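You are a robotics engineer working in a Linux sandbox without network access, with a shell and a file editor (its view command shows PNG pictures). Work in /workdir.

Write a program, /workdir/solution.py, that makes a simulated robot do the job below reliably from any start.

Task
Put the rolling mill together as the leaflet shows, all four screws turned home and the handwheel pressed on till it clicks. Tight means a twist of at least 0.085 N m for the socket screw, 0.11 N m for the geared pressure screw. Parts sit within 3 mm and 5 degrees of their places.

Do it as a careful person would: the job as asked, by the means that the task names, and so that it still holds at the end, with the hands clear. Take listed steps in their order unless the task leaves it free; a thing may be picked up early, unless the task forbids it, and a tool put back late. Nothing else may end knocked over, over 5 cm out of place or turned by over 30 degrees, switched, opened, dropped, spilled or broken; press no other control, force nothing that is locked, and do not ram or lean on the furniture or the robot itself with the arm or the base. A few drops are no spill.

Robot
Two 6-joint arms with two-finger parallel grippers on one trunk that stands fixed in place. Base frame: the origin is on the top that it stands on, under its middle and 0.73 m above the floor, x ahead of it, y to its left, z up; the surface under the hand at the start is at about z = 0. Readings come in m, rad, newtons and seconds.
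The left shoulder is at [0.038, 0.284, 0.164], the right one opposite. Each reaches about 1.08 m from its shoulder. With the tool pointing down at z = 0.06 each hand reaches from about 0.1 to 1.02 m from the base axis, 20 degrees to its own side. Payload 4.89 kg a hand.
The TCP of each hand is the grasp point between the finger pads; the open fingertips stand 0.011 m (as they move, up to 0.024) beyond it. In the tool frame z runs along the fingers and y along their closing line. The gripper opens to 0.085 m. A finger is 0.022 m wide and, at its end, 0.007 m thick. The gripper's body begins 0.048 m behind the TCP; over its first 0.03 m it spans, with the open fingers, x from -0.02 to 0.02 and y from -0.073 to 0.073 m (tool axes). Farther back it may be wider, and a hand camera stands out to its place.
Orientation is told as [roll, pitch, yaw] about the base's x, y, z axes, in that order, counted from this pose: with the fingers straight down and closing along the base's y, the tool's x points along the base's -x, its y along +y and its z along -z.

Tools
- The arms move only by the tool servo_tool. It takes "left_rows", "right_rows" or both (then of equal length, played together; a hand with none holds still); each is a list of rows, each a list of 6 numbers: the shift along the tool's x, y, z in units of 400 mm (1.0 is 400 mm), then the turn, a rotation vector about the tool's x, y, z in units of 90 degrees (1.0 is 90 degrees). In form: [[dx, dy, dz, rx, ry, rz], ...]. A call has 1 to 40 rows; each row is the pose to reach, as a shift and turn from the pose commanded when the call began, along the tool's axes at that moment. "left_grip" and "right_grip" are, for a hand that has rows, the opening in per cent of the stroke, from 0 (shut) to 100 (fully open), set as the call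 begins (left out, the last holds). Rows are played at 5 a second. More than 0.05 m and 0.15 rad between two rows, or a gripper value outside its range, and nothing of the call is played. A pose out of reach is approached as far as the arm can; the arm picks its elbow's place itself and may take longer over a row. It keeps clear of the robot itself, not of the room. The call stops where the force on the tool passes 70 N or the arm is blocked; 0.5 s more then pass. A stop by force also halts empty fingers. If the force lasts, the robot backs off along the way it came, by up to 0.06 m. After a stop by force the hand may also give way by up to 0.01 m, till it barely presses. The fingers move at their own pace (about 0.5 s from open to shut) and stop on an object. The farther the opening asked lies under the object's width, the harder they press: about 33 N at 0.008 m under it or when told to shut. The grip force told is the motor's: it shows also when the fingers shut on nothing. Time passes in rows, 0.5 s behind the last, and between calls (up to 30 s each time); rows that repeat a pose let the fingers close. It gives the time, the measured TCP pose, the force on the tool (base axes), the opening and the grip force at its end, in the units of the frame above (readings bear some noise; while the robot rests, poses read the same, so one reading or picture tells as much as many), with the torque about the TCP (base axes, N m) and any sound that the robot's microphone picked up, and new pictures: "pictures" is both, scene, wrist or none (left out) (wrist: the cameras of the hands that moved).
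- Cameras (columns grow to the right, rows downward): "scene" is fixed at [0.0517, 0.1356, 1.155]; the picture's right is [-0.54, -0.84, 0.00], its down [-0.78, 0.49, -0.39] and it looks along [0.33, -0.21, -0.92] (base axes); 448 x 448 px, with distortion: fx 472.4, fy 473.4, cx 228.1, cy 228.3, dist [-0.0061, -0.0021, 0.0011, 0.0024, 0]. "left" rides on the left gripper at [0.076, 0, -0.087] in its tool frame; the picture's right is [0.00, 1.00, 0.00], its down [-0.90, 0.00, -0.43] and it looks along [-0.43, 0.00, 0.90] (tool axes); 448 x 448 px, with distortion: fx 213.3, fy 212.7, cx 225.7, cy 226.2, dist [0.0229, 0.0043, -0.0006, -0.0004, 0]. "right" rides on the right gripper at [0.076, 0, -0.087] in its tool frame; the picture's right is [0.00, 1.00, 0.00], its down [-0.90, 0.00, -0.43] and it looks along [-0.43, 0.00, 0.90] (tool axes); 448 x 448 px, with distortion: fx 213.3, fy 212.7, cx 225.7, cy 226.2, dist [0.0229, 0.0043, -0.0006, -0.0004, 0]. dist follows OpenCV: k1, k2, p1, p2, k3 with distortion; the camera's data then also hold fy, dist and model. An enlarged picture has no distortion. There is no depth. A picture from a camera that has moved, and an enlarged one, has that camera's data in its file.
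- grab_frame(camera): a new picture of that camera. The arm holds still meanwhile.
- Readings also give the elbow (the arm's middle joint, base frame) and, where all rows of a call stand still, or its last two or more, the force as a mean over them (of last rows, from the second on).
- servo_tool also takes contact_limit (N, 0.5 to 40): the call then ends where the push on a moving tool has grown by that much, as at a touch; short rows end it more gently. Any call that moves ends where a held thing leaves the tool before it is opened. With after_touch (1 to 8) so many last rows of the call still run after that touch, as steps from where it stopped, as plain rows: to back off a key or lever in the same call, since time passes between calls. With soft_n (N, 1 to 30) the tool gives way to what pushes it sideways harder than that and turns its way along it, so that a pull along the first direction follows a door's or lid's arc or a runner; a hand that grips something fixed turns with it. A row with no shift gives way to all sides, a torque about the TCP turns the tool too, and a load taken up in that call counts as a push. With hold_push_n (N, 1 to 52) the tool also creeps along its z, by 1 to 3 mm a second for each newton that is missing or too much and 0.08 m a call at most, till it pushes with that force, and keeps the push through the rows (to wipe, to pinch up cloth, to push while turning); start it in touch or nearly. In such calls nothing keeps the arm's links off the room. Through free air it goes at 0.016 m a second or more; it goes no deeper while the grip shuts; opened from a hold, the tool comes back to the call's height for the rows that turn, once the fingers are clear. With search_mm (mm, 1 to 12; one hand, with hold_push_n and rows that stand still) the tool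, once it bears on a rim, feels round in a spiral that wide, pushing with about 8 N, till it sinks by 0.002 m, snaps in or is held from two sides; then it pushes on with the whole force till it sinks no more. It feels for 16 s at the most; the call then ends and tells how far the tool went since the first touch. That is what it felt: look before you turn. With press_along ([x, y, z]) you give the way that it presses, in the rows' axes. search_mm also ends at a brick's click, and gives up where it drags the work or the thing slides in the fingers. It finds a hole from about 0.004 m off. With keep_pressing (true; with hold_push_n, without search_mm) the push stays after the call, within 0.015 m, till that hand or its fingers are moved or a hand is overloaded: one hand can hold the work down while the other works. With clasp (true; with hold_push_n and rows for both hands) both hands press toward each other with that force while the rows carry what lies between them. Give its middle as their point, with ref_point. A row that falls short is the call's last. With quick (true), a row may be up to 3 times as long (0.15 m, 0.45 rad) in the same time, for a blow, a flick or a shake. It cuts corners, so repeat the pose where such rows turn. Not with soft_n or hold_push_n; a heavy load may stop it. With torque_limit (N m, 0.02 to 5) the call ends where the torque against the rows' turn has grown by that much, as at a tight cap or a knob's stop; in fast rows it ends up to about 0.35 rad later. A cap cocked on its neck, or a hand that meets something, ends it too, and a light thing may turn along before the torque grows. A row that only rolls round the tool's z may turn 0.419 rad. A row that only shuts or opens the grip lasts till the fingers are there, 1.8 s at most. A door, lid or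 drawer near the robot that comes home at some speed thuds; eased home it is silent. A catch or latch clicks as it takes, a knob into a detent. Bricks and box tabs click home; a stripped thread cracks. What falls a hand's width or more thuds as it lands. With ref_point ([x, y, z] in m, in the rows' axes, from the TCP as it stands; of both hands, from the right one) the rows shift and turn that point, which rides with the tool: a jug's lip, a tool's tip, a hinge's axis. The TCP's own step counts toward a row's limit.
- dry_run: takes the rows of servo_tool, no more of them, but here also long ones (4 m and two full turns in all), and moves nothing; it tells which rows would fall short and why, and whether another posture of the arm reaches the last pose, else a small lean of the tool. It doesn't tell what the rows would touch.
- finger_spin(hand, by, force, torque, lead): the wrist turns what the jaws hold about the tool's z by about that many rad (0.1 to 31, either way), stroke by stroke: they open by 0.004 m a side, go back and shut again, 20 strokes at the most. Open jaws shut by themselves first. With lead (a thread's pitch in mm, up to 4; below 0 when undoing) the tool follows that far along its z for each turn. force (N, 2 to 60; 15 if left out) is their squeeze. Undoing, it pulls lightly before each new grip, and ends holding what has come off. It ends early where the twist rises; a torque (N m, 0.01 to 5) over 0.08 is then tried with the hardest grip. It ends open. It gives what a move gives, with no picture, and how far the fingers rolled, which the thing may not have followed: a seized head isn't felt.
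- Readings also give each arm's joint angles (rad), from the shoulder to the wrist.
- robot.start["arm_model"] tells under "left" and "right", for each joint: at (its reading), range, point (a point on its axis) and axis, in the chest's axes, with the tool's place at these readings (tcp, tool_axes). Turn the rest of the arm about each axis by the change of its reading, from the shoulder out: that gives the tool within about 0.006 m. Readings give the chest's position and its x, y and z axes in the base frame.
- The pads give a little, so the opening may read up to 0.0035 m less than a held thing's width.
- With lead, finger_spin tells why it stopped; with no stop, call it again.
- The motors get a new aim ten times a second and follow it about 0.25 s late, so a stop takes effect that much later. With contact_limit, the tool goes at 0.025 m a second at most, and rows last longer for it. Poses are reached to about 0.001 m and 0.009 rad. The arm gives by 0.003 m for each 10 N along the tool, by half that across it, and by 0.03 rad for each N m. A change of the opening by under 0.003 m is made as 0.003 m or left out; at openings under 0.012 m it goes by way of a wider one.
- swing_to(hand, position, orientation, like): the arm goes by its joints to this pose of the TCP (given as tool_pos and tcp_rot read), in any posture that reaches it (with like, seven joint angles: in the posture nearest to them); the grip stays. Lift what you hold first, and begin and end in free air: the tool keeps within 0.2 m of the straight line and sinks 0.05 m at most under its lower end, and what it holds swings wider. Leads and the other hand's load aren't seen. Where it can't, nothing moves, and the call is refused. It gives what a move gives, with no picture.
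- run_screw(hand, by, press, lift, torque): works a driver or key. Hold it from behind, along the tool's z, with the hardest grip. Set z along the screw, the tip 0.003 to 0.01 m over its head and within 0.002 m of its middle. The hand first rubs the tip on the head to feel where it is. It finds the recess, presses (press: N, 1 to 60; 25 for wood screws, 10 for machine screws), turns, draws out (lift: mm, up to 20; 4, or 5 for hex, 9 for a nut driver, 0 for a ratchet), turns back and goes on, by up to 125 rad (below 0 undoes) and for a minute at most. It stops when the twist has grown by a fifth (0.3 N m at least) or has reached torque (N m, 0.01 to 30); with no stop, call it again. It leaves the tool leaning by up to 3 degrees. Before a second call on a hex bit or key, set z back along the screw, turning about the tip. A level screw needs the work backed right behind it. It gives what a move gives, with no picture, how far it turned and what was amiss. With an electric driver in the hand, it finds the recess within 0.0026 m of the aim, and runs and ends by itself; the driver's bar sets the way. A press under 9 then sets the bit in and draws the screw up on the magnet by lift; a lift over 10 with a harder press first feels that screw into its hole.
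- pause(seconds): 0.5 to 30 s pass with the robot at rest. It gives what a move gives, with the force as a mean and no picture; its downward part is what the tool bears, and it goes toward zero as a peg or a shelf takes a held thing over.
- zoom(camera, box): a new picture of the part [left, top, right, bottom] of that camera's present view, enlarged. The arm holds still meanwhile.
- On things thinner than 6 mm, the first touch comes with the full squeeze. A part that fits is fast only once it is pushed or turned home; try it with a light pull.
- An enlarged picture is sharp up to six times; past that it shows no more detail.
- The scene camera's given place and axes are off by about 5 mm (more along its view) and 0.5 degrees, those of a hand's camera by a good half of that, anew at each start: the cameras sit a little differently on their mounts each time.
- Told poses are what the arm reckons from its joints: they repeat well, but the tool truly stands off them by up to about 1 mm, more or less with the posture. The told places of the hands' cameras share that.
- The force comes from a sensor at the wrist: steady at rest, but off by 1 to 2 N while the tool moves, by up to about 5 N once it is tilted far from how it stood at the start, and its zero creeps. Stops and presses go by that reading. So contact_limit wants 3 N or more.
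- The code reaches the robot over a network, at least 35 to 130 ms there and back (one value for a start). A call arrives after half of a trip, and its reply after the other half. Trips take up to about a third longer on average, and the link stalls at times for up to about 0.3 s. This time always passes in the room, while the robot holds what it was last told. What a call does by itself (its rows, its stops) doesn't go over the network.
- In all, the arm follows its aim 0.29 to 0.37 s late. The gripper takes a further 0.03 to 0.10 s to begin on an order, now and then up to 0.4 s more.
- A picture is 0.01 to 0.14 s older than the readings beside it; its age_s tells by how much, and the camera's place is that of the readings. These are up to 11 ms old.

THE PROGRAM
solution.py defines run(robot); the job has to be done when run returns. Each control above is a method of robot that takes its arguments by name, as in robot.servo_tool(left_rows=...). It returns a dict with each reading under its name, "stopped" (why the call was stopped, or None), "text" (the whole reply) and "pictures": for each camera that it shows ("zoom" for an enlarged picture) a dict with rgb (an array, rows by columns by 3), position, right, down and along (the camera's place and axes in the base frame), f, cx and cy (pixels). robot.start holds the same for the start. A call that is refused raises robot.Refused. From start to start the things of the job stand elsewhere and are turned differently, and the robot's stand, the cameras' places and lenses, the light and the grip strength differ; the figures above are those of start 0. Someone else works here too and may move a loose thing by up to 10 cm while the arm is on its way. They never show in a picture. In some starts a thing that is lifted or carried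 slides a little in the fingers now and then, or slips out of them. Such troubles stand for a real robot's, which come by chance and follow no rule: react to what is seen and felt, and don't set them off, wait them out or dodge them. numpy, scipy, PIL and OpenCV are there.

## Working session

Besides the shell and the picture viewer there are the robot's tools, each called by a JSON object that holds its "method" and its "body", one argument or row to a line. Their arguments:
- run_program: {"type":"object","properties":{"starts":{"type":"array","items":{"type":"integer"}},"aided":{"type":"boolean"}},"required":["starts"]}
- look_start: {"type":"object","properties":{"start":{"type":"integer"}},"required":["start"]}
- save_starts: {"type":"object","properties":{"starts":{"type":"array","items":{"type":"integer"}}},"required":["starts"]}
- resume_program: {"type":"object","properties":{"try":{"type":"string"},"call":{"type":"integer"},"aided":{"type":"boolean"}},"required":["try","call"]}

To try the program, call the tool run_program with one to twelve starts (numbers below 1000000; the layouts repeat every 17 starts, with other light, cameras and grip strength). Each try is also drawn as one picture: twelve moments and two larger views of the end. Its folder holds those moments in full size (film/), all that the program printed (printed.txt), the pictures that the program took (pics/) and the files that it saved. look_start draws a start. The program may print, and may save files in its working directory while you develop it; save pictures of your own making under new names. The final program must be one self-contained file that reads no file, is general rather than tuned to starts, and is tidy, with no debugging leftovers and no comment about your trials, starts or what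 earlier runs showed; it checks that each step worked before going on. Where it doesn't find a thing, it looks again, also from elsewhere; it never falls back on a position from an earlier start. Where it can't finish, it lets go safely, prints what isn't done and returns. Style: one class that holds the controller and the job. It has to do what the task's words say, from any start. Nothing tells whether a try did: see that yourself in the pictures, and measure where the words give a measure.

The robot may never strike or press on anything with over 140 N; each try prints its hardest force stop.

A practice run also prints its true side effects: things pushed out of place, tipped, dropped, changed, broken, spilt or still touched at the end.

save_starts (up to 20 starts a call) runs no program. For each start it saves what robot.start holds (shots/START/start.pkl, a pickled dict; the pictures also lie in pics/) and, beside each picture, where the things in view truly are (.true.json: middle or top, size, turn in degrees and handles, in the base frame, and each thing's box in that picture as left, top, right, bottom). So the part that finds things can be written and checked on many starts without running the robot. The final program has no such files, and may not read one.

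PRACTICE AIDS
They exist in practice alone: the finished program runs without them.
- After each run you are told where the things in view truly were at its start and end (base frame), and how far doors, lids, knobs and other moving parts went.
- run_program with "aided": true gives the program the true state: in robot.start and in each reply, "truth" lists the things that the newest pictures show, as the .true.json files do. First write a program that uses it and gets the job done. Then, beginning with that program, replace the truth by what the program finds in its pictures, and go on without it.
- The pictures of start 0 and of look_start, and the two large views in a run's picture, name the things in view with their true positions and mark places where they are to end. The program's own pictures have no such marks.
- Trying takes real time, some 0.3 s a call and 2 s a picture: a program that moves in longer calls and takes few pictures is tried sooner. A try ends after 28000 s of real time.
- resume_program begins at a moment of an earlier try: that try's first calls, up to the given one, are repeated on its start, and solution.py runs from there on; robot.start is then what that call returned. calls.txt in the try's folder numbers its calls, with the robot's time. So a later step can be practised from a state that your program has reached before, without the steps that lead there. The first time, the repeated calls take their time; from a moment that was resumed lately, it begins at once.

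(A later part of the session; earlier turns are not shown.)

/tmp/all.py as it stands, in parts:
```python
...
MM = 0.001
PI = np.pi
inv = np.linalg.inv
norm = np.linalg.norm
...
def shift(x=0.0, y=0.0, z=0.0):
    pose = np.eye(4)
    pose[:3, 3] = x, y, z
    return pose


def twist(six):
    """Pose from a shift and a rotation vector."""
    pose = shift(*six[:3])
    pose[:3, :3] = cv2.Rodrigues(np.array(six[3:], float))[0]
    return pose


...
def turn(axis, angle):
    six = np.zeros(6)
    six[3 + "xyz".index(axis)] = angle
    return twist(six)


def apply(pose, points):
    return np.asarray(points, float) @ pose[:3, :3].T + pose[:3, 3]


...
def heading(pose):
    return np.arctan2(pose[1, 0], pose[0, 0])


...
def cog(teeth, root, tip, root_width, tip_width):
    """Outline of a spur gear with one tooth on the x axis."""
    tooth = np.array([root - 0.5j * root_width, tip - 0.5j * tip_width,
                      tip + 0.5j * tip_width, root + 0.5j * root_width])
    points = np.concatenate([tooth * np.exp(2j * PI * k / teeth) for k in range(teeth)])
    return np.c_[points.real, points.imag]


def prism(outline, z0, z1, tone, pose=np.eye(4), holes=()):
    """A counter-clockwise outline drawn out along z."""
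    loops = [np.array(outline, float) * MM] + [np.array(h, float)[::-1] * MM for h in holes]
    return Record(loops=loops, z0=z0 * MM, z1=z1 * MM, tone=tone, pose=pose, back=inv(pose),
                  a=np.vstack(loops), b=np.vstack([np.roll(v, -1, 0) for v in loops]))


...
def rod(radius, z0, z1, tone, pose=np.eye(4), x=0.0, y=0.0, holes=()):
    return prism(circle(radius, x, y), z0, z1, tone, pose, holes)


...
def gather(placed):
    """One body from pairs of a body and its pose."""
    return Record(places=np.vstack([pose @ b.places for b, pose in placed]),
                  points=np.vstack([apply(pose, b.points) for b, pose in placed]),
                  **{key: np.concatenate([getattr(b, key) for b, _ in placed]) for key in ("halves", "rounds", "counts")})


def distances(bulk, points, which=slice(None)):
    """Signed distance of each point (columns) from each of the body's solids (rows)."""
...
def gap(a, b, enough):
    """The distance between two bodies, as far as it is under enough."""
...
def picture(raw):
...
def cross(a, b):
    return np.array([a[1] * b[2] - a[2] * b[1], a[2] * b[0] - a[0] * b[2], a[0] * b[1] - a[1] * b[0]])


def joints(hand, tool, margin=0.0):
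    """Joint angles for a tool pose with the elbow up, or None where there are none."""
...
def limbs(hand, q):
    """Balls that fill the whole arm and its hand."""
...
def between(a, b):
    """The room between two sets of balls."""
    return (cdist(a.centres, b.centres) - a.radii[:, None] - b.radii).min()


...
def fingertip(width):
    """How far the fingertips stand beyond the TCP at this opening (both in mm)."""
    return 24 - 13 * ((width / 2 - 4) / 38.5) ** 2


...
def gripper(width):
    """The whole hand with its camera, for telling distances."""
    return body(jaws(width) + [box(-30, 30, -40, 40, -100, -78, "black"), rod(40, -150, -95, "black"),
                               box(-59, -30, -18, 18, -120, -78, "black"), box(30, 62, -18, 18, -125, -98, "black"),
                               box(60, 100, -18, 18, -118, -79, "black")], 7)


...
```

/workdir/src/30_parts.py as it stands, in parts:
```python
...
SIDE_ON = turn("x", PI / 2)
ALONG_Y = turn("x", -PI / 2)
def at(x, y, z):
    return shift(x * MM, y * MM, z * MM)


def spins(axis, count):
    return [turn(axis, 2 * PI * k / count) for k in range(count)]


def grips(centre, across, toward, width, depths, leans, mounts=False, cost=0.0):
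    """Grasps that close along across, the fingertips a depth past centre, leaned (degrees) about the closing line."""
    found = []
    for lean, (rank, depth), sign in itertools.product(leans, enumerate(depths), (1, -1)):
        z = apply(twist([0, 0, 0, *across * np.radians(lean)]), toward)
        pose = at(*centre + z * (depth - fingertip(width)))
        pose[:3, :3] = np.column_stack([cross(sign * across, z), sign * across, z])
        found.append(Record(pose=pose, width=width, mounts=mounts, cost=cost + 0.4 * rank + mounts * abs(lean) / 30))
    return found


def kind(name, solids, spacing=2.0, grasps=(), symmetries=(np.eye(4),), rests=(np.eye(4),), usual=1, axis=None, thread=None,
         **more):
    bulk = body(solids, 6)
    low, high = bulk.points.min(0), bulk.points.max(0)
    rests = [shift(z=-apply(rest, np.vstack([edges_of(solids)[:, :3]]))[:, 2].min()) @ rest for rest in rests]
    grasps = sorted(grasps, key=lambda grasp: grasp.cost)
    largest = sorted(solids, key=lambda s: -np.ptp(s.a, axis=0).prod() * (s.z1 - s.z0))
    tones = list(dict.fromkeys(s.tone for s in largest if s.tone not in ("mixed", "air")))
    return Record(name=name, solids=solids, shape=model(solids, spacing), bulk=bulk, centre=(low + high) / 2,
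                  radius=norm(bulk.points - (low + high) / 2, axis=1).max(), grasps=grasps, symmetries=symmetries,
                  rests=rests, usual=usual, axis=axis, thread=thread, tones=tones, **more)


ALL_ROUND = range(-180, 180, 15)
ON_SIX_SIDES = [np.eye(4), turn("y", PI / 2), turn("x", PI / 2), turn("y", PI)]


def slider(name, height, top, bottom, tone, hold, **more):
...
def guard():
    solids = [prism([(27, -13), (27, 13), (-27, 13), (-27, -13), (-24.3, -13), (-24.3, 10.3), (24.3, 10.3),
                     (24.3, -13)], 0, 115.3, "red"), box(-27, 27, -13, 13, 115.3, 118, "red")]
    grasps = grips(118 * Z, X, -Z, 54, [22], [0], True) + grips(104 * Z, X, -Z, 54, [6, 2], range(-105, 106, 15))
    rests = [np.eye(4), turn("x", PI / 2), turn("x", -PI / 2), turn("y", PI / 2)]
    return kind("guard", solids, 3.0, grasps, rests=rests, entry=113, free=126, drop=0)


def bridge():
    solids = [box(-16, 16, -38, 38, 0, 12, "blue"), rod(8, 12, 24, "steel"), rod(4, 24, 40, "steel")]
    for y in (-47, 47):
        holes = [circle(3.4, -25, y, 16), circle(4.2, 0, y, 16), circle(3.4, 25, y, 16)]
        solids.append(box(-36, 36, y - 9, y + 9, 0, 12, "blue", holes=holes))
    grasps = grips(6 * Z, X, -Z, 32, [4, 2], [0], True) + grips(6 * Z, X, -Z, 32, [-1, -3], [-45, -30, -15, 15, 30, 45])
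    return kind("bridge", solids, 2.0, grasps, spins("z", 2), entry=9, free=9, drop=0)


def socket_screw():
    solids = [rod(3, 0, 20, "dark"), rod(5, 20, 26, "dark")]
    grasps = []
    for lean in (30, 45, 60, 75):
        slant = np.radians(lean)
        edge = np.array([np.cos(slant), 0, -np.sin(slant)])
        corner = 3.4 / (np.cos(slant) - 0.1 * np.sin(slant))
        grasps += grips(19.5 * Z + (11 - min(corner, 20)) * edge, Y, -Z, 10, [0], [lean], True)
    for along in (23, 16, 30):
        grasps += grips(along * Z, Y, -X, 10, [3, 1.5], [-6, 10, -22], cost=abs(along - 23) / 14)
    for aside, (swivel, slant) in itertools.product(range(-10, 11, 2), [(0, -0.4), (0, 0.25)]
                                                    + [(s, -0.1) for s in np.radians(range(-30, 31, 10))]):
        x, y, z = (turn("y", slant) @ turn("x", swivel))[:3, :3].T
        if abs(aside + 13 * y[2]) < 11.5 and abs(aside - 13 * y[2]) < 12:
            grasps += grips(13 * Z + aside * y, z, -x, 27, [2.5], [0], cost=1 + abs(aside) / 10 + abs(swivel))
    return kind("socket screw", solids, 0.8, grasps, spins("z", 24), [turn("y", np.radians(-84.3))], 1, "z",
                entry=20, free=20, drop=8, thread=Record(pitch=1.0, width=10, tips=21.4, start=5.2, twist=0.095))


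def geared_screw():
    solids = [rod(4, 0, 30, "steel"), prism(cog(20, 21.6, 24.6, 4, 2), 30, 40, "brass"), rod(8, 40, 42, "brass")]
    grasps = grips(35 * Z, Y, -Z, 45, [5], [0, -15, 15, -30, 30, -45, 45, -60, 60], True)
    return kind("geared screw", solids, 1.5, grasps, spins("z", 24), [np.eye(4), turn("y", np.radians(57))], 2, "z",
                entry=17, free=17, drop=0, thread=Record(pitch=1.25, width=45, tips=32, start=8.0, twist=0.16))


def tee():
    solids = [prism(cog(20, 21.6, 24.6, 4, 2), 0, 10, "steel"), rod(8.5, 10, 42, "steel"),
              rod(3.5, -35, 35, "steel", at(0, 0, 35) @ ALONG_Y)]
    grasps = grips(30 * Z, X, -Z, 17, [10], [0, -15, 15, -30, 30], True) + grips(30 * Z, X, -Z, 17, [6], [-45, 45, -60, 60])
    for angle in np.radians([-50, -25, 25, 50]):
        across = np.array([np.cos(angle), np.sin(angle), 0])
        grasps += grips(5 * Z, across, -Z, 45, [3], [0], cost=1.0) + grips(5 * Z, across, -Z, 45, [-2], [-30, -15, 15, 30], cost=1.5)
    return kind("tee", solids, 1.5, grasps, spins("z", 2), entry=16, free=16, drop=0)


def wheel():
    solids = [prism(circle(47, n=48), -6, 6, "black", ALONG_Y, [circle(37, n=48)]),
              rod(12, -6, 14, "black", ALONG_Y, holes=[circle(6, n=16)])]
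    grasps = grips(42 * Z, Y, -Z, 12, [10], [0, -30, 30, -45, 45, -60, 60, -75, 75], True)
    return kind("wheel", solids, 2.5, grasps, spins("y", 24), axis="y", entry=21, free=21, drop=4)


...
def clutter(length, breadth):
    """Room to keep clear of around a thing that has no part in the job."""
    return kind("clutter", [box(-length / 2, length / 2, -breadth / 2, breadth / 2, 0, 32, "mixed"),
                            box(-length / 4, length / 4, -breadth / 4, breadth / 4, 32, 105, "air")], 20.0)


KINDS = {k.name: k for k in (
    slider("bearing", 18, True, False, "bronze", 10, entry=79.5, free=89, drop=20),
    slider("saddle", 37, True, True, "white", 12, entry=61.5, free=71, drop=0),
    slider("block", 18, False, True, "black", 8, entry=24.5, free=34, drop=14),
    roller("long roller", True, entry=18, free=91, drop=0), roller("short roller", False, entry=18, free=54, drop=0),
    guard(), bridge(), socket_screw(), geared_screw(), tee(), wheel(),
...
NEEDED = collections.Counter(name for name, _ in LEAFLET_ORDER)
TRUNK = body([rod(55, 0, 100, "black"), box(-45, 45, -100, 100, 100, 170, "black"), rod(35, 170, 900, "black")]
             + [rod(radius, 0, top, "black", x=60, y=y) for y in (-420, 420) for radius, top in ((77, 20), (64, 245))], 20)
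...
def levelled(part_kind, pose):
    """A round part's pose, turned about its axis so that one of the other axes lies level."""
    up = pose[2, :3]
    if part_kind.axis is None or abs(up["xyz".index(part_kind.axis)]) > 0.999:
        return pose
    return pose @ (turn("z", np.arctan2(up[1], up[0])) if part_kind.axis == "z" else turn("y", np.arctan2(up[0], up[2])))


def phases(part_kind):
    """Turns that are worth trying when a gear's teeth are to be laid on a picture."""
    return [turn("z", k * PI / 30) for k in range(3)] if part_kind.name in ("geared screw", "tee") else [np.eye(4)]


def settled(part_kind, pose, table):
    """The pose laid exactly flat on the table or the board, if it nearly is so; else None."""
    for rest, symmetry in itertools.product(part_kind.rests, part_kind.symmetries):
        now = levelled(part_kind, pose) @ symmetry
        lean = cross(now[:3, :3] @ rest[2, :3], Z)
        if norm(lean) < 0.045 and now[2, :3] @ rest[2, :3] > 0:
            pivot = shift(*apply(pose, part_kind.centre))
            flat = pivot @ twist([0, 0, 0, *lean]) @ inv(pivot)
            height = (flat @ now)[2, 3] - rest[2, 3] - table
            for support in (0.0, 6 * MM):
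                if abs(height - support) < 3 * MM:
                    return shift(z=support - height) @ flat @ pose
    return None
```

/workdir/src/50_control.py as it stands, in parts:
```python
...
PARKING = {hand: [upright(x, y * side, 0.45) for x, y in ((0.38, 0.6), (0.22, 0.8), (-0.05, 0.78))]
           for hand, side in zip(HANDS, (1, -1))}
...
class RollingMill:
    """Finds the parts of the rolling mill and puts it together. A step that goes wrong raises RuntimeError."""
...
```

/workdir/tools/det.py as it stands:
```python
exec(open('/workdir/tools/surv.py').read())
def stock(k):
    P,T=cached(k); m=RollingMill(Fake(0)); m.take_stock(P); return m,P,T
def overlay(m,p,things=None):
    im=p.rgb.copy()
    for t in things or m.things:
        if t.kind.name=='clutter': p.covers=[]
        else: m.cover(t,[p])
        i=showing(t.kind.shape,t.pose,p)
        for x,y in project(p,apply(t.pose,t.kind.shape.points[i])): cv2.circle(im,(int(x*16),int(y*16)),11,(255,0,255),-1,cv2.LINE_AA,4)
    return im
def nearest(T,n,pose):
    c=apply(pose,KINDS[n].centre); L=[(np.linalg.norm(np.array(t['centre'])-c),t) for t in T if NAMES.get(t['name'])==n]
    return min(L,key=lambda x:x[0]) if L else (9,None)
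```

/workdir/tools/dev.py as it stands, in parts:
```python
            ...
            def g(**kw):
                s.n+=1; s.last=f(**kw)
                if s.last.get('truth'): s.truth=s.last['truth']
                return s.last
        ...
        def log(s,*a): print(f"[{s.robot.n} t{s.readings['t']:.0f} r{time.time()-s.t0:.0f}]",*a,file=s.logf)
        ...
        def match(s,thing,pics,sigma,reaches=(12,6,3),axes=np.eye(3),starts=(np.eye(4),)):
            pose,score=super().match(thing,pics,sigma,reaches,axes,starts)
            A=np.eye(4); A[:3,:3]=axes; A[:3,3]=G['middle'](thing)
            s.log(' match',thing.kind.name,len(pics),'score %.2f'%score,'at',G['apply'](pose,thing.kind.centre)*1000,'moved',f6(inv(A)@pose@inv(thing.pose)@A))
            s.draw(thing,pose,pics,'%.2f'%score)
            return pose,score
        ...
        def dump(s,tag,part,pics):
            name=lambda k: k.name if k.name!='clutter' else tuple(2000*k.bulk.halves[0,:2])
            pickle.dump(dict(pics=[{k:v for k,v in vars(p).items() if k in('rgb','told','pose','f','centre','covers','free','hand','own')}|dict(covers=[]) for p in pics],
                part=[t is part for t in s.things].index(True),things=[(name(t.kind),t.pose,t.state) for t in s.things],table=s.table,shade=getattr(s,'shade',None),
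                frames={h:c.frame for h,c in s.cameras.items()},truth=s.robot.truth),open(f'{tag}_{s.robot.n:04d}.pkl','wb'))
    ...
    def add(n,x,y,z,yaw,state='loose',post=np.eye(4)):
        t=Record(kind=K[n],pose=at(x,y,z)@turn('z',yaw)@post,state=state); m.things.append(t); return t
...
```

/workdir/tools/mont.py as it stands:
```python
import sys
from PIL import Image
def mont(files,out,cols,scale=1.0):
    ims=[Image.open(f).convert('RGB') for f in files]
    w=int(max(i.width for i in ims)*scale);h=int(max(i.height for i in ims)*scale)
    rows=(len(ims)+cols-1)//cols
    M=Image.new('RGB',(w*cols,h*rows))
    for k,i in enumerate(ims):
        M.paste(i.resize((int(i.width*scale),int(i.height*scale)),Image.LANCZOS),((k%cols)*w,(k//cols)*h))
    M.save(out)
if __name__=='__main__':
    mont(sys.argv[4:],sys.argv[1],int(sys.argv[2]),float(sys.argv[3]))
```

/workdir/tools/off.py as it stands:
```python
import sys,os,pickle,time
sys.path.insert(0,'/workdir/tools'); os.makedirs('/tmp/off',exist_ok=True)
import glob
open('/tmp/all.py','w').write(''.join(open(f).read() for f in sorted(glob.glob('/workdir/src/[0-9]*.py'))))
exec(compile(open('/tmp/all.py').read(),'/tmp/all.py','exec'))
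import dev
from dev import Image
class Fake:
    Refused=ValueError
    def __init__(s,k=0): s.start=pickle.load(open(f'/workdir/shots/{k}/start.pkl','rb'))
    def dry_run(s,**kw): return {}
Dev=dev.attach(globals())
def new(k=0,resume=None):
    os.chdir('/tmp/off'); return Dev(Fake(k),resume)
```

View /tmp/m.jpg

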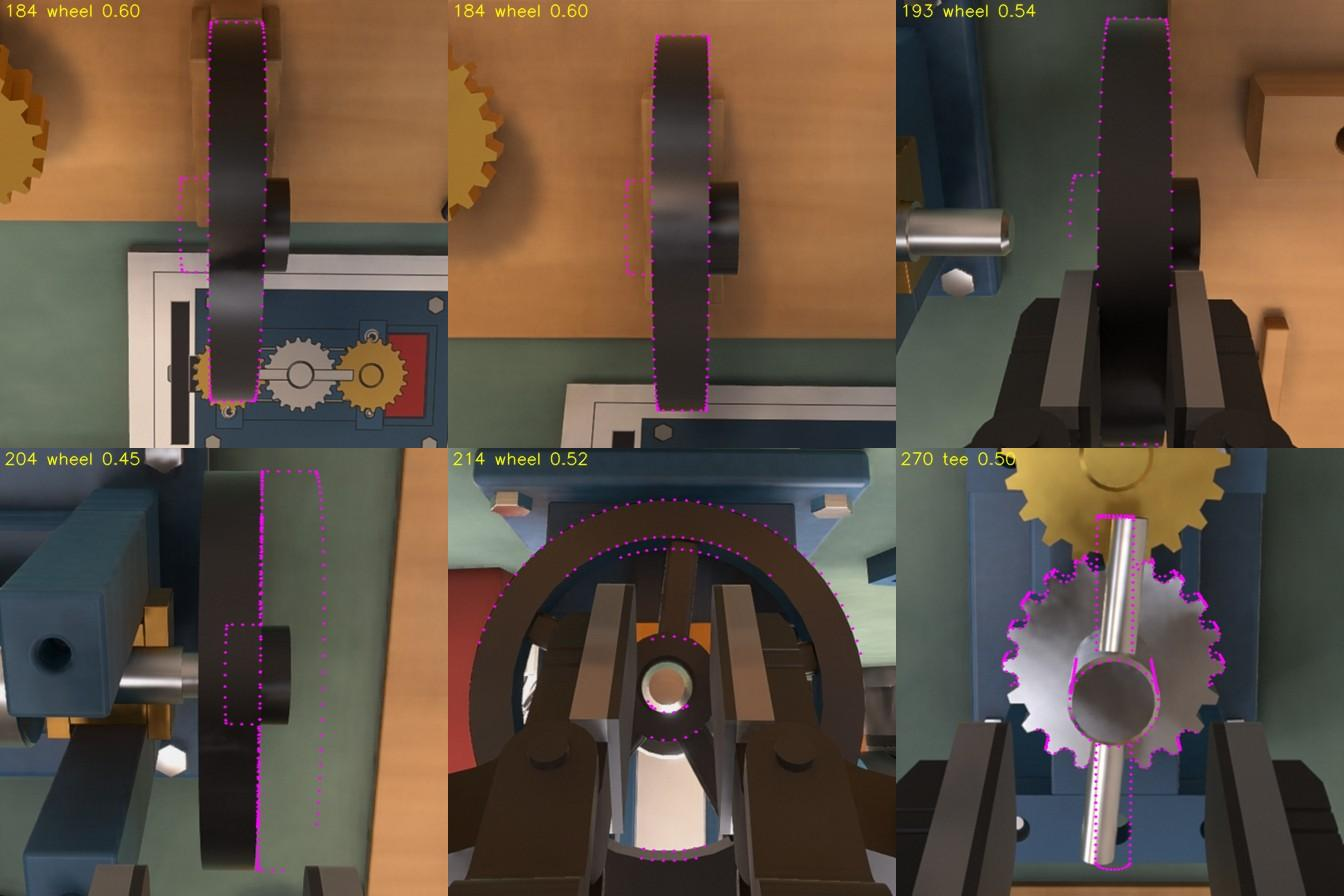

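```bash
cd /workdir && grep -A22 "STEP 14" runs/030_start24/log.txt | grep -e match -e glide | cut -c1-170; python tools/mont.py /tmp/m.jpg 3 1 $(ls runs/030_start24/v/0250* | head -2) $(ls runs/030_start24/v/025[6-9]* runs/030_start24/v/026[0-2]* 2>/dev/null| head -1)
```

```text
[250 t347 r693]  match tee 2 score 0.51 at [ 390.85 -458.39   26.82] moved [-0.19 -0.28 -0.18 -0.4   1.    0.29]
[250 t347 r693]  match tee 2 score 0.48 at [ 390.61 -458.43   26.83] moved [-0.24 -0.04  0.   -0.   -0.   -0.  ]
[250 t347 r693]  match tee 1 score 0.54 at [ 390.64 -458.53   26.83] moved [ 0.02 -0.1   0.   -0.   -0.   -0.13]
[251 t349 r694]  glide 40.6 None True err [ 0.51 -0.73 -0.34 -0.02 -0.1   0.07] F [ 0.2  0.5 -0.1]
[252 t352 r697]  glide 56.4 6 True err [ 0.22 -0.29  0.62 -0.02 -0.1   0.07] F [0. 0. 0.]
[253 t353 r698]  glide 3.4 6 True err [ 0.4  -0.2  -0.22 -0.02 -0.1   0.07] F [-0.3  0.2  0.8]
[255 t356 r702]  glide 39.9 None True err [ 0.33  0.3  -0.14  0.1   0.36  0.07] F [ 0.6  0.5 -2.4]
[259 t362 r711]  match tee 1 score 0.36 at [376.35 -80.83 202.56] moved [ 0.23 -0.23 -0.49 -0.08 -1.31 -0.02]
[260 t362 r712]  match bridged frame 1 score 0.50 at [376.94 -66.66  83.51] moved [ 0.01 -0.29  0.21 -0.    0.    0.06]
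[261 t363 r714]  glide 6.8 None True err [-0.34 -0.29 -0.42  0.11 -0.   -0.14] F [-0.2 -0.1 -2.1]
[262 t364 r715]  glide 5.8 6 True err [-0.29 -0.38 -0.2   0.11 -0.   -0.14] F [ 0.5 -0.1 -1.2]
[263 t367 r720]  glide 7.6 4 True err [-0.14  0.03  0.05  0.11 -0.   -0.14] F [ 0.2 -0.2 -1.5]
[264 t368 r722]  glide 7.9 8 True err [-0.19  0.04  0.25  0.11 -0.   -0.14] F [ 0.2  0.1 -2.1]
```

View /tmp/m.jpg

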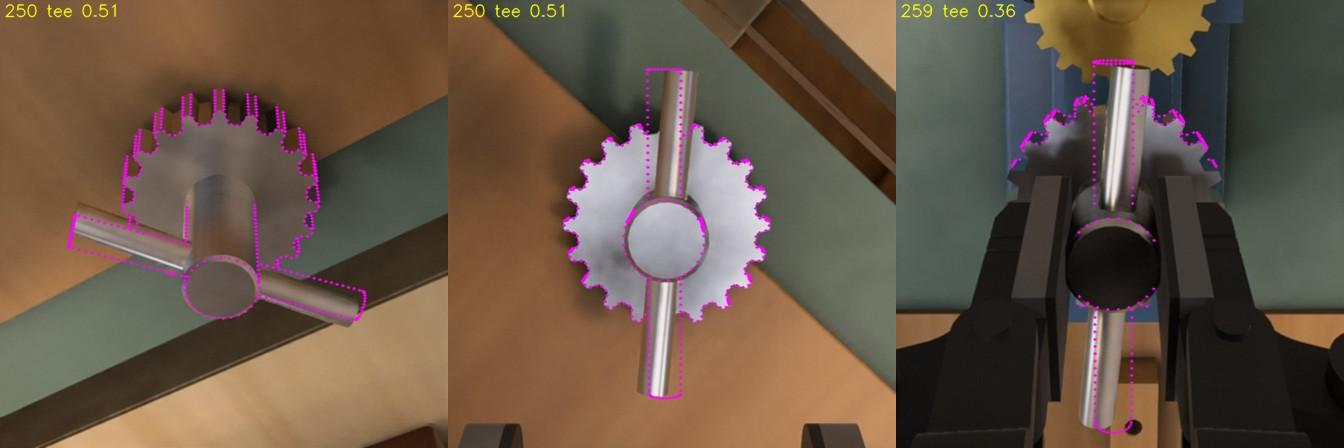

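```bash
cd /workdir
cat > tools/exload.py <<'EOF'
exec(open('/workdir/tools/off.py').read())
def load(f):
    d=pickle.load(open(f,'rb')); m=RollingMill(Fake(0))
    for n,p,st in d['things']: m.add(clutter(*n) if isinstance(n,tuple) else KINDS[n],p,st)
    m.frame=[t for t in m.things if 'frame' in t.kind.name][0]; m.table=d['table']; m.shade=d['shade']
    for h,p in d['frames'].items(): m.cameras[h].frame=p
    pics=[]
    for q in d['pics']:
        p=Record(**q); p.tones=cv2.GaussianBlur(np.log(p.rgb.astype(np.float32)+25.0),(0,0),0.7); pics.append(p)
    return m,m.things[d['part']],pics,d
EOF
cat > /tmp/t.py <<'EOF'
exec(open('/workdir/tools/exload.py').read())
m,part,pics,d=load('/workdir/runs/030_start24/ex_0250.pkl')
for ph in (-9,-6,-4.5,-3,0,3,4.5,6):
    S=[prism(cog(20,21.6,24.6,4,2),0,10,'steel',turn('z',np.radians(ph)))]+KINDS['tee'].solids[1:]
    part.kind=kind('tee',S,1.5)
    p,sc=m.match(part,pics,[.003,.003,.002,.02,.02,.15],(12,6,3),starts=[turn('z',np.radians(a)) for a in (-9,-6,-3,0,3,6,9)])
    print(ph,round(sc,3),np.degrees(heading(p)))
import re
D=pickle.load(open('/workdir/runs/030_start17/dry.pkl','rb'))
import collections
print(collections.Counter(re.sub(r'[\d.]+','',str(r).split('(',1)[-1])[:60] for _,r in D if r).most_common(8))
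print([r for _,r in D if r][:3])
EOF
python /tmp/t.py
```

```text
-9 0.533 33.465184683198906
-6 0.503 30.448610177535727
-4.5 0.477 46.90739673034093
-3 0.484 45.425854329912156
0 0.504 42.41510347927254
3 0.542 39.44544765952117
4.5 0.561 37.53424313946271
6 0.61 36.290527546463395
[("row : the arm would meet the robot's body; short by  m and  ", 205), ('row : the arm would meet the other arm; short by  m and  rad', 82)]
["row 9 (row 9: the arm would meet the robot's body; short by 0.005 m and 0.07 rad; no clear posture reaches the last pose from here; it does with the tool turned by [-0.209, 0.07, -0.14] rad about the base axes)", 'row 11, 12, 13 (row 11: the arm would meet the other arm; short by 0.024 m and 0.017 rad; another posture of the arm reaches the last pose)', "row 7 (row 7: the arm would meet the robot's body; short by 0.031 m and 0.122 rad; no clear posture reaches the last pose from here)"]
```

```bash
cd /workdir && cat > /tmp/t.py <<'EOF'
exec(open('/workdir/tools/exload.py').read())
m,part,pics,d=load('/workdir/runs/030_start24/ex_0250.pkl')
for ph in (5,6,7,8,9):
    S=[prism(cog(20,21.6,24.6,4,2),0,10,'steel',turn('z',np.radians(ph)))]+KINDS['tee'].solids[1:]
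    part.kind=kind('tee',S,1.5)
    p,sc=m.match(part,pics,[.003,.003,.002,.02,.02,.15],(12,6,3),starts=[turn('z',np.radians(a)) for a in (-9,-6,-3)])
    print(ph,round(sc,3),np.degrees(heading(p)))
part.kind=kind('tee',KINDS['tee'].solids[1:],1.5)
p,sc=m.match(part,pics,[.003,.003,.002,.02,.02,.15],(12,6,3),starts=[turn('z',np.radians(a)) for a in (-9,-6,-3)]); print('bar only',sc,np.degrees(heading(p)), d['truth'] and [t['yaw'] for t in d['truth'] if 'tee' in t['name']])
import re
D=pickle.load(open('/workdir/runs/030_start17/dry.pkl','rb'))
rows=[]
for poses,r in D:
    first=int(re.match(r'row (\d+)',r).group(1)) if r else len(poses)+1
    for i,p in enumerate(poses[:first],1):
        q=joints('right',p)
        if q is None or (i<len(poses)-3 and i!=first): continue
        rows.append((q,p,0 if i<first else 1 if "robot's body" in r[:60] else 2))
pickle.dump(rows,open('/tmp/dryrows.pkl','wb'))
print(len(rows),collections.Counter(r[2] for r in rows))
left=limbs('left',joints('left',PARKING['left'][0]))
F=[]
for q,p,l in rows:
    b=limbs('right',q); g=apply(p,gripper(85).points[::3])
    up=b.centres[:19]
    F.append((l,cdist(up[:4],g).min(),cdist(up[4:15],g).min(),cdist(up[:4],b.spine[13:]).min(),cdist(up[4:15],b.spine[13:]).min(),distances(TRUNK,b.spine).min(),distances(TRUNK,g).min(),cdist(b.spine[:13],g).min(),q[2],between(b,left),*p[:3,3]))
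F=np.array(F); np.set_printoptions(precision=3)
print('ok min pct',np.percentile(F[F[:,0]==0],[0,1,5],axis=0)[:,1:10])
for l in (1,2): print(l,np.percentile(F[F[:,0]==l],[5,50,95],axis=0)[:,1:])
EOF
python /tmp/t.py
```

```text
5 0.586 37.2070414655353
6 0.61 36.290527546463395
7 0.594 35.59108459444164
8 0.552 34.460575951054274
9 0.533 33.46518468315355
bar only 0.5325900305565018 37.12856753118066 [127.0]
3418 Counter({0: 3131, 1: 203, 2: 84})
ok min pct [[ 0.061  0.055  0.13   0.114 -0.009 -0.028  0.016  0.856 -0.018]
 [ 0.08   0.084  0.151  0.133  0.031 -0.002  0.058  1.48   0.011]
 [ 0.096  0.101  0.178  0.159  0.058  0.026  0.085  1.714  0.056]]
1 [[ 0.05   0.055  0.128  0.112  0.038 -0.008  0.061  2.214  0.196  0.092 -0.641  0.05 ]
 [ 0.076  0.081  0.191  0.191  0.123  0.056  0.148  2.531  0.343  0.179 -0.42   0.132]
 [ 0.234  0.222  0.256  0.25   0.185  0.146  0.2    2.811  0.453  0.335 -0.11   0.272]]
2 [[ 0.407  0.305  0.476  0.363  0.06   0.032  0.068  1.044 -0.06   0.108  0.011  0.1  ]
 [ 0.516  0.426  0.561  0.372  0.108  0.11   0.132  1.566 -0.015  0.231  0.132  0.237]
 [ 0.586  0.477  0.694  0.377  0.185  0.199  0.176  1.84   0.032  0.318  0.22   0.318]]
```

```bash
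cd /workdir && cat > /tmp/t.py <<'EOF'
exec(open('/workdir/tools/exload.py').read())
rows=pickle.load(open('/tmp/dryrows.pkl','rb'))
F=[];L=[]
for q,p,l in rows:
    if l==2: continue
    b=limbs('right',q); g=apply(p,gripper(85).points[::3]); up=b.centres[:19]
    F.append((cdist(up[:4],g).min(),cdist(up[4:15],g).min(),cdist(up[:4],b.spine[13:]).min(),cdist(up[4:15],b.spine[13:]).min(),distances(TRUNK,b.spine,slice(0,3)).min(),distances(TRUNK,g,slice(0,3)).min(),
      distances(TRUNK,b.spine,slice(3,7)).min(),distances(TRUNK,g,slice(3,7)).min(),cdist(b.spine[:13],g).min(),3-q[2],distances(TRUNK,b.centres[8:19],slice(0,3)).min())); L.append(l)
F=np.array(F); L=np.array(L); np.set_printoptions(precision=3)
names='sh-g up-g sh-w up-w tr-arm tr-g base-arm base-g fore-g elbow tr-up'.split()
t=np.full(F.shape[1],-1.0)
def cost(t):
    p=(F<t).any(1); return (p&(L==0)).sum()+6*(~p&(L==1)).sum()
for it in range(6):
    for k in range(len(t)):
        c=np.r_[-1,np.percentile(F[:,k],np.linspace(0,25,120))]
        def ev(v): u=t.copy(); u[k]=v; return cost(u)
        t[k]=min(c,key=ev)
p=(F<t).any(1); print(dict(zip(names,t.round(3))),'false alarm',(p&(L==0)).sum(),'missed',(~p&(L==1)).sum(),'of',(L==1).sum())
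for k,n in enumerate(names): print(n,((F[:,k]<t[k])&(L==1)).sum(),((F[:,k]<t[k])&(L==0)).sum())
print(F[~p&(L==1)][:12])
EOF
python /tmp/t.py
```

```text
{'sh-g': np.float64(0.084), 'up-g': np.float64(0.071), 'sh-w': np.float64(0.147), 'up-w': np.float64(0.11), 'tr-arm': np.float64(-1.0), 'tr-g': np.float64(-0.021), 'base-arm': np.float64(-1.0), 'base-g': np.float64(0.018), 'fore-g': np.float64(-1.0), 'elbow': np.float64(-1.0), 'tr-up': np.float64(0.032)} false alarm 95 missed 15 of 203
sh-g 130 46
up-g 59 5
sh-w 42 22
up-w 8 0
tr-arm 0 0
tr-g 2 6
base-arm 0 0
base-g 41 16
fore-g 0 0
elbow 0 0
tr-up 14 8
[[0.27  0.286 0.309 0.265 0.023 0.056 0.206 0.184 0.057 0.668 0.367]
 [0.1   0.125 0.212 0.195 0.343 0.335 0.123 0.032 0.127 0.415 0.218]
 [0.088 0.086 0.19  0.179 0.249 0.461 0.113 0.08  0.158 0.369 0.249]
 [0.4   0.394 0.351 0.299 0.075 0.151 0.242 0.331 0.055 0.796 0.223]
 [0.118 0.118 0.279 0.274 0.189 0.329 0.202 0.058 0.151 0.768 0.038]
 [0.293 0.31  0.409 0.326 0.026 0.006 0.28  0.205 0.051 0.926 0.39 ]
 [0.108 0.135 0.184 0.16  0.34  0.339 0.089 0.027 0.11  0.32  0.212]
 [0.102 0.126 0.213 0.193 0.355 0.309 0.123 0.02  0.105 0.409 0.239]
 [0.229 0.248 0.343 0.332 0.022 0.057 0.257 0.131 0.09  0.922 0.374]
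 [0.093 0.105 0.217 0.222 0.213 0.283 0.19  0.119 0.204 0.605 0.061]
 [0.239 0.204 0.179 0.145 0.151 0.238 0.093 0.16  0.057 0.3   0.175]
 [0.102 0.113 0.205 0.21  0.356 0.392 0.14  0.024 0.106 0.461 0.356]]
```

```bash
cd /workdir && cp -r src /tmp/src_030 && cat tools/surv.py tools/dettest.py tools/det2.sh tools/why.py; grep -h -A9 "grip \(bridge\|guard\|long\|wheel\|tee\|saddle\)" runs/025_start25/log.txt | grep -e "grip " -e "glide 40" -e "glide 39" | cut -c1-140 | head -20
```

```text
exec(open('/workdir/tools/off.py').read())
NAMES={'bronze bearing':'bearing','white nylon saddle':'saddle','black pressure block':'block','long roller':'long roller','short roller':'short roller','red gear guard':'guard','blue bridge':'bridge','geared tee handle':'tee','socket screw':'socket screw','geared pressure screw':'geared screw','black handwheel':'wheel','mill parts board':'board','roller rest':'rest'}
def load(k):
    f=glob.glob(f'/workdir/runs/02[23]_start{k}/log.pkl')[0] if isinstance(k,int) else k
    log=pickle.load(open(f,'rb')); pics=[]; T={}
    for v in log:
        tiles=[]
        for raw,truth in v['tiles']:
            p=picture(raw); p.hand=v['hand']; p.own=[(jaws(v['width'],2.0),v['tool'])]; tiles.append(p)
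            for t in truth or []: T[(t['name'],tuple(t['centre']))]=t
        pics.append(from_above(tiles))
    return pics,list(T.values())
def cached(k):
    P,T=pickle.load(open(f'/tmp/sv{k}.pkl','rb')); out=[]
    for d in P:
        p=Record(**d); p.tones=cv2.GaussianBlur(np.log(p.rgb.astype(np.float32)+25.0),(0,0),0.7); out.append(p)
    return out,T
exec(open('/workdir/tools/det.py').read())
F=RollingMill.find
def find(m,kd,P,c,**how):
    f=F(m,kd,P,c,**how); s=''; n=kd.name
    for i,(sc,p) in enumerate(f[:c+1]):
        d,t=nearest(T,n,p)
        if 'roller' in n: d=min(d,nearest(T,'long roller',p)[0])
        if i<c:
            s+=' %.0f'%(sc*100)+('' if d<0.01 or t is None else '!%.0f'%(d*1000))
            if n in('board','wheel','frame') and abs(heading(p))>1: s+='FLIP'
        else: s+='(%.0f)'%(sc*100)
    if len(f)<c: s+=' MISSING'
    out.append(n[:3]+s); return f
RollingMill.find=find
for k in sys.argv[1:]:
    k=int(k); P,T=cached(k); m=RollingMill(Fake(0)); t0=time.time(); out=[]; m.take_stock(P)
    d=nearest(T,'long roller',m.thing('long roller').pose)[0]
    print(k,'%.0fs'%(time.time()-t0),' '.join(out),'LONG!'*int(d>0.02),'clut',sum(t.kind.name=='clutter' for t in m.things),flush=True)
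    for i,p in enumerate(P): Image.fromarray(overlay(m,p)).save(f'/tmp/ov{k}_{i}.jpg',quality=92)
    pickle.dump(([(t.kind.name if t.kind.name!='clutter' else tuple(t.kind.bulk.halves[0,:2]*2000),t.pose,t.state) for t in m.things],m.wall,m.bare,m.outline),open(f'/tmp/st{k}.pkl','wb'))
export OMP_NUM_THREADS=1 OPENBLAS_NUM_THREADS=1 OPENCV_FOR_THREADS_NUM=1; A=(); B=(); i=0
for k in "$@"; do if ((i++%2)); then B+=($k); else A+=($k); fi; done
python /workdir/tools/dettest.py ${A[@]} > /tmp/o1 2>&1 & python /workdir/tools/dettest.py ${B[@]} > /tmp/o2 2>&1; wait; cat /tmp/o1 /tmp/o2 | sort -n -s
__name__='x'; exec(open('/workdir/tools/plantest.py').read())
import collections
def limit(m,part,hand,tool,w):
    q=joints(hand,tool,0.04)
    if q is None: return -1,'ik'
    sp=posture(hand,q)[1]; mv=gather([(gripper(round(w)),tool)]); R=[(m.wall-sp[:,0].max()-ARM_RADIUS,'arm-wall'),(sp[:,2].min()-ARM_RADIUS,'arm-table'),(m.wall-mv.points[:,0].max(),'wall'),(mv.points[:,2].min()+.001,'table')]
    for n,b in [('trunk',TRUNK)]+[(t.kind.name,gather([(t.kind.bulk,t.pose)])) for t in m.things if t is not part]:
        R+=[(distances(b,sp).min()-ARM_RADIUS,'arm-'+n),(gap(mv,b,0.01),n)]
    return min(R)
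for a in sys.argv[1:]:
    k,n,x,y=a.split(':'); m,T=scene(int(k)); part=min((t for t in m.things if t.kind.name.startswith(n)),key=lambda t:norm(middle(t)[:2]*1000-[float(x),float(y)]))
    for name,seat in LEAFLET_ORDER:
        if name==part.kind.name: 
            o=[t for t in m.named(name,'loose') if t is not part]
            if o: o[0].state,o[0].seat='mounted',seat
            break
        p=m.named(name,'loose')[0]; p.state,p.seat='mounted',seat
    m.set_frame(m.frame.pose); R=[]; pose=levelled(part.kind,part.pose)
    for h in HANDS:
        for g in part.kind.grasps:
            for s in part.kind.symmetries:
                tool=pose@s@g.pose
                if tool[2,2]<-0.3 and joints(h,tool,0.1) is not None and apply(tool, gripper(g.width).points)[:, 2].min() > 0.9 * MM:
                    if len(R)>1500: break
                    r=min(limit(m,part,h,tool@shift(z=-d),g.width+7) for d in (0,0.04,0.1)); R.append((round(r[0]*1000,1),r[1],h[0],tool[:3,2].round(2).tolist(),g.width))
    print(a,len(R),'yaw %.0f'%np.degrees(heading(part.pose)),collections.Counter(r[1] for r in R).most_common(4)); 
    for r in sorted(R,reverse=True)[:3]: print('   ',r)
[138 t153 r281] grip long roller left cost 0.55 open 56 tool z [-0.    0.01 -1.  ] at [190.35 122.96  43.56]
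[143 t162 r292]  glide 39.8 None True err [ 0.45 -0.54  0.26 -0.11 -0.27 -0.18] F [ 1.1 -0.3 -7.2]
[164 t185 r323] grip saddle left cost 0.07 open 51 tool z [ 0.  0. -1.] at [266.32 -27.36  48.25]
[165 t187 r324]  glide 39.4 None True err [ 0.16 -0.46 -0.15  0.   -0.    0.02] F [0.3 0.6 0.5]
[169 t194 r332]  glide 40.0 None True err [ 0.46 -0.02  0.45  0.   -0.   -0.09] F [ 0.4 -0.1 -0.7]
[215 t234 r402] grip saddle left cost 0.08 open 51 tool z [ 0. -0. -1.] at [373.4  125.74  48.25]
[216 t236 r403]  glide 39.8 None True err [ 0.04 -0.02  0.65 -0.11 -0.11 -0.12] F [ 0.1 -0.1  0.7]
[220 t242 r410]  glide 40.0 None True err [ 0.1   0.29  0.25 -0.11  0.   -0.12] F [ 0.5  0.6 -0.4]
[319 t354 r562] grip guard left cost 0.07 open 74 tool z [ 0.  0. -1.] at [617.53 218.17 115.77]
[320 t355 r563]  glide 40.1 None True err [-0.23  0.68  0.17  0.   -0.11  0.19] F [0.8 0.2 0.8]
[324 t362 r570]  glide 39.7 None True err [-0.02  0.04 -0.53  0.   -0.11  0.13] F [ 0.4 -0.6 -1.3]
[348 t394 r624] grip bridge left cost 0.37 open 44 tool z [ 0.04  0.04 -1.  ] at [ 205.84 -246.01   28.55]
[354 t403 r635]  glide 40.2 None True err [-0.39 -0.1   0.23 -0.31  0.01 -0.23] F [ 0.3  0.5 -3.2]
```

```bash
cd /workdir && python - <<'EOF'
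p='src/30_parts.py'; s=open(p).read()
def rep(a,b):
    global s
    assert s.count(a)==1,(a,s.count(a)); s=s.replace(a,b)
i=s.index("def grips("); j=s.index("def kind(")
s=s[:i]+'''def grips(centre, across, toward, width, depths, leans, mounts=False, cost=0.0, asides=(0,)):
    """Grasps that close along across, the fingertips a depth past centre, leaned (degrees) about the closing line."""
    found = []
    for lean, (rank, depth), aside, sign in itertools.product(leans, enumerate(depths), asides, (1, -1)):
        z = apply(twist([0, 0, 0, *across * np.radians(lean)]), toward)
        pose = at(*centre + z * (depth - fingertip(width)) + aside * cross(across, z))
        pose[:3, :3] = np.column_stack([cross(sign * across, z), sign * across, z])
        found.append(Record(pose=pose, width=width, mounts=mounts,
                            cost=cost + 0.4 * rank + abs(aside) / 10 + mounts * abs(lean) / 30))
    return found


'''+s[j:]
rep('''ALL_ROUND = range(-180, 180, 15)
''','''ALL_ROUND = range(-180, 180, 15)
OFF_CENTRE = (0, -7, 7)
UPSIDE_DOWN = turn("y", PI)
''')
rep('turn("x", PI / 2), turn("y", PI)]','turn("x", PI / 2), UPSIDE_DOWN]')
rep('''    grasps = grips(118 * Z, X, -Z, 54, [22], [0], True) + grips(104 * Z, X, -Z, 54, [6, 2], range(-105, 106, 15))
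    rests = [np.eye(4), turn("x", PI / 2), turn("x", -PI / 2), turn("y", PI / 2)]
''','''    grasps = grips(118 * Z, X, -Z, 54, [22], [0], True) + grips(118 * Z, X, -Z, 54, [12], [0], True, 0.8)
    for height in (104, 80, 14):
        grasps += grips(height * Z + 3 * Y, X, -Z, 54, [6, 2], ALL_ROUND, cost=abs(height - 100) / 60)
    for x, height in itertools.product((-20, 20), (109, 12)):
        grasps += grips(x * X + height * Z, Y, -Z, 26, [9], ALL_ROUND, cost=0.7)
    rests = [np.eye(4)] + [turn(axis, angle) for axis in "xy" for angle in (PI / 2, -PI / 2)] + [UPSIDE_DOWN]
''')
rep('''    return kind("bridge", solids, 2.0, grasps, spins("z", 2), entry=9, free=9, drop=0)''',
'''    grasps += grips(19 * Z, Y, -Z, 16, [5, 2], range(-60, 61, 15), cost=0.7)
    grasps += grips(19 * Z, X, -Z, 16, [5], [-30, 0, 30], cost=0.7)
    for x in (-27, 27):
        grasps += grips(x * X + 47 * Y + 6 * Z, Y, -Z, 18, [6, 3], ALL_ROUND, cost=1.5, asides=OFF_CENTRE)
    rests = [np.eye(4), turn("y", PI / 2), turn("y", np.radians(139)), turn("x", np.radians(152)), turn("x", PI / 2)]
    return kind("bridge", solids, 2.0, grasps, spins("z", 2), rests, entry=9, free=9, drop=0)''')
rep('''    return kind("socket screw", solids, 0.8, grasps, spins("z", 24), [turn("y", np.radians(-84.3))], 1, "z",''',
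'''    grasps += grips(12 * Z, Y, Z, 6, [1.5], [-45, 45], cost=2.0, asides=(-9, 9))
    return kind("socket screw", solids, 0.8, grasps, spins("z", 24), [turn("y", np.radians(-84.3)), UPSIDE_DOWN], 1, "z",''')
rep('''    return kind("geared screw", solids, 1.5, grasps, spins("z", 24), [np.eye(4), turn("y", np.radians(57))], 2, "z",
''','''    grasps += grips(35 * Z, Y, -Z, 45, [3], range(-180, 180, 30), cost=1.0, asides=OFF_CENTRE)
    grasps += grips(17 * Z, Y, Z, 8, [4], [-75, -60, -45, 45, 60, 75], cost=0.5, asides=OFF_CENTRE)
    rests = [np.eye(4), turn("y", np.radians(57)), UPSIDE_DOWN]
    return kind("geared screw", solids, 1.5, grasps, spins("z", 24), rests, 2, "z",
''')
rep('''solids = [prism(cog(20, 21.6, 24.6, 4, 2), 0, 10, "steel"), rod(8.5''','''solids = [prism(cog(20, 21.6, 24.6, 4, 2), 0, 10, "steel", turn("z", 0.095)), rod(8.5''')
rep('''    return kind("tee", solids, 1.5, grasps, spins("z", 2), entry=16, free=16, drop=0)''',
'''    grasps += grips(5 * Z, Y, -Z, 45, [4, 2], ALL_ROUND, cost=1.0, asides=OFF_CENTRE)
    grasps += grips(35 * Z, Y, -Z, 70, [6], range(-75, 76, 15), cost=1.5, asides=OFF_CENTRE)
    rests = [np.eye(4), turn("y", np.radians(114)), UPSIDE_DOWN]
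    return kind("tee", solids, 1.5, grasps, spins("z", 2), rests, entry=16, free=16, drop=0)''')
rep('''    return kind("wheel", solids, 2.5, grasps, spins("y", 24), axis="y", entry=21, free=21, drop=4)''',
'''    rests = [np.eye(4), SIDE_ON, ALONG_Y]
    return kind("wheel", solids, 2.5, grasps, spins("y", 24), rests, axis="y", entry=21, free=21, drop=4)''')
i=s.index("def phases(")
s=s[:i]+'''def phases(part_kind):
    """Turns that are worth trying when a gear's teeth are to be laid on a picture."""
    steps = {"geared screw": (0, 1, 2), "tee": (0, -3, -2, -1, 1, 2, 3)}.get(part_kind.name, (0,))
    return [turn("z", k * PI / 30) for k in steps]


def settled(part_kind, pose, support):
    """The pose laid exactly in one of the thing's rests at this height, if it nearly is so; else None."""
    for rest, symmetry in itertools.product(part_kind.rests, part_kind.symmetries):
        now = levelled(part_kind, pose) @ symmetry
        lean = cross(now[:3, :3] @ rest[2, :3], Z)
        if norm(lean) < 0.03 + 1.2 * MM / part_kind.radius and now[2, :3] @ rest[2, :3] > 0:
            pivot = shift(*apply(pose, part_kind.centre))
            flat = pivot @ twist([0, 0, 0, *lean]) @ inv(pivot)
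            height = (flat @ now)[2, 3] - rest[2, 3] - support
            if abs(height) < 3 * MM:
                return shift(z=-height) @ flat @ pose
    return None


@functools.cache
def stations(name):
    """A kind's rests with the grasps that the table leaves room for, sorted by the regrasps needed to mount it from there."""
    part_kind, found, level = KINDS[name], [], 0
    grasps = [grasp for grasp in part_kind.grasps if grasp.mounts or fits_round(part_kind, grasp)]
    waiting = []
    for rest in part_kind.rests:
        leans = {}
        for (k, grasp), symmetry in itertools.product(enumerate(grasps), part_kind.symmetries):
            tool = rest @ symmetry @ grasp.pose
            if tool[2, 2] < min(-0.4, leans.get(k, 0)) and apply(tool, gripper(grasp.width).points)[:, 2].min() > MM:
                leans[k] = tool[2, 2]
        waiting.append((rest, leans))
    reached = {k for k, grasp in enumerate(grasps) if grasp.mounts}
    while near := [(rest, leans) for rest, leans in waiting if reached & set(leans)]:
        found += [Record(level=level, rest=rest, grasps=sorted(((grasps[k].cost + 3 * (1 + z), grasps[k]) for k, z in leans.items()),
                                                               key=lambda g: g[0])) for rest, leans in near]
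        waiting = [(rest, leans) for rest, leans in waiting if not reached & set(leans)]
        reached, level = reached.union(*(leans for _, leans in near)), level + 1
    return found


def fits_round(part_kind, grasp):
    """Whether the open fingers and the palm keep clear of the thing itself."""
    return gap(gather([(gripper(min(grasp.width + 8, 85)), grasp.pose)]), part_kind.bulk, MM) > 0
'''
open(p,'w').write(s)
EOF
cat > /tmp/t.py <<'EOF'
exec(open('/workdir/tools/off.py').read())
for n in NEEDED:
    t0=time.time(); S=stations(n); K=KINDS[n]
    print(n,len(K.grasps),'%.1fs'%(time.time()-t0),'rests',len(K.rests),[(s.level,[s.rest is r for r in K.rests].index(True),len(s.grasps)) for s in S])
    for a in S:
        if a.level:
            ids={id(g):c for c,g in a.grasps}
            print('    from',[a.rest is r for r in K.rests].index(True),[([b.rest is r for r in K.rests].index(True),sum(id(g) in ids for c,g in b.grasps),round(min([c+ids[id(g)]-g.cost for c,g in b.grasps if id(g) in ids],default=99),1)) for b in S if b.level<a.level])
EOF
python /tmp/t.py
```

```text
bearing 290 0.1s rests 4 [(0, 0, 74), (1, 1, 96), (1, 2, 66), (2, 3, 72)]
    from 1 [(0, 14, np.float64(2.2))]
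    from 2 [(0, 8, np.float64(3.2))]
    from 3 [(0, 0, 99), (1, 14, np.float64(2.2)), (2, 8, np.float64(3.2))]
long roller 16 0.0s rests 1 [(0, 0, 16)]
saddle 290 0.2s rests 3 [(0, 0, 194), (1, 1, 96), (1, 2, 66)]
    from 1 [(0, 48, np.float64(1.8))]
    from 2 [(0, 26, np.float64(2.8))]
short roller 16 0.0s rests 1 [(0, 0, 16)]
block 290 0.1s rests 4 [(0, 0, 74), (1, 1, 96), (1, 2, 66), (2, 3, 72)]
    from 1 [(0, 14, np.float64(2.2))]
    from 2 [(0, 8, np.float64(3.2))]
    from 3 [(0, 0, 99), (1, 14, np.float64(2.2)), (2, 8, np.float64(3.2))]
guard 484 0.3s rests 6 [(0, 0, 120), (1, 1, 90), (1, 2, 48), (1, 3, 32), (1, 4, 32), (2, 5, 92)]
    from 1 [(0, 26, np.float64(1.8))]
    from 2 [(0, 5, np.float64(2.4))]
    from 3 [(0, 6, np.float64(2.5))]
    from 4 [(0, 6, np.float64(2.5))]
    from 5 [(0, 0, 99), (1, 22, np.float64(1.8)), (2, 4, np.float64(2.4)), (3, 6, np.float64(2.5)), (4, 6, np.float64(2.5))]
bridge 646 0.4s rests 5 [(0, 0, 52), (1, 1, 178), (1, 4, 16), (2, 2, 148), (2, 3, 84)]
    from 1 [(0, 8, np.float64(3.0))]
    from 4 [(0, 8, np.float64(1.9))]
    from 2 [(0, 0, 99), (1, 116, np.float64(2.1)), (4, 0, 99)]
    from 3 [(0, 0, 99), (1, 52, np.float64(3.6)), (4, 0, 99)]
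socket screw 202 0.2s rests 2 [(0, 0, 131)]
geared screw 126 0.1s rests 3 [(0, 0, 42), (0, 1, 72)]
tee 412 0.2s rests 3 [(0, 0, 88)]
wheel 18 0.0s rests 3 [(0, 0, 18)]
```

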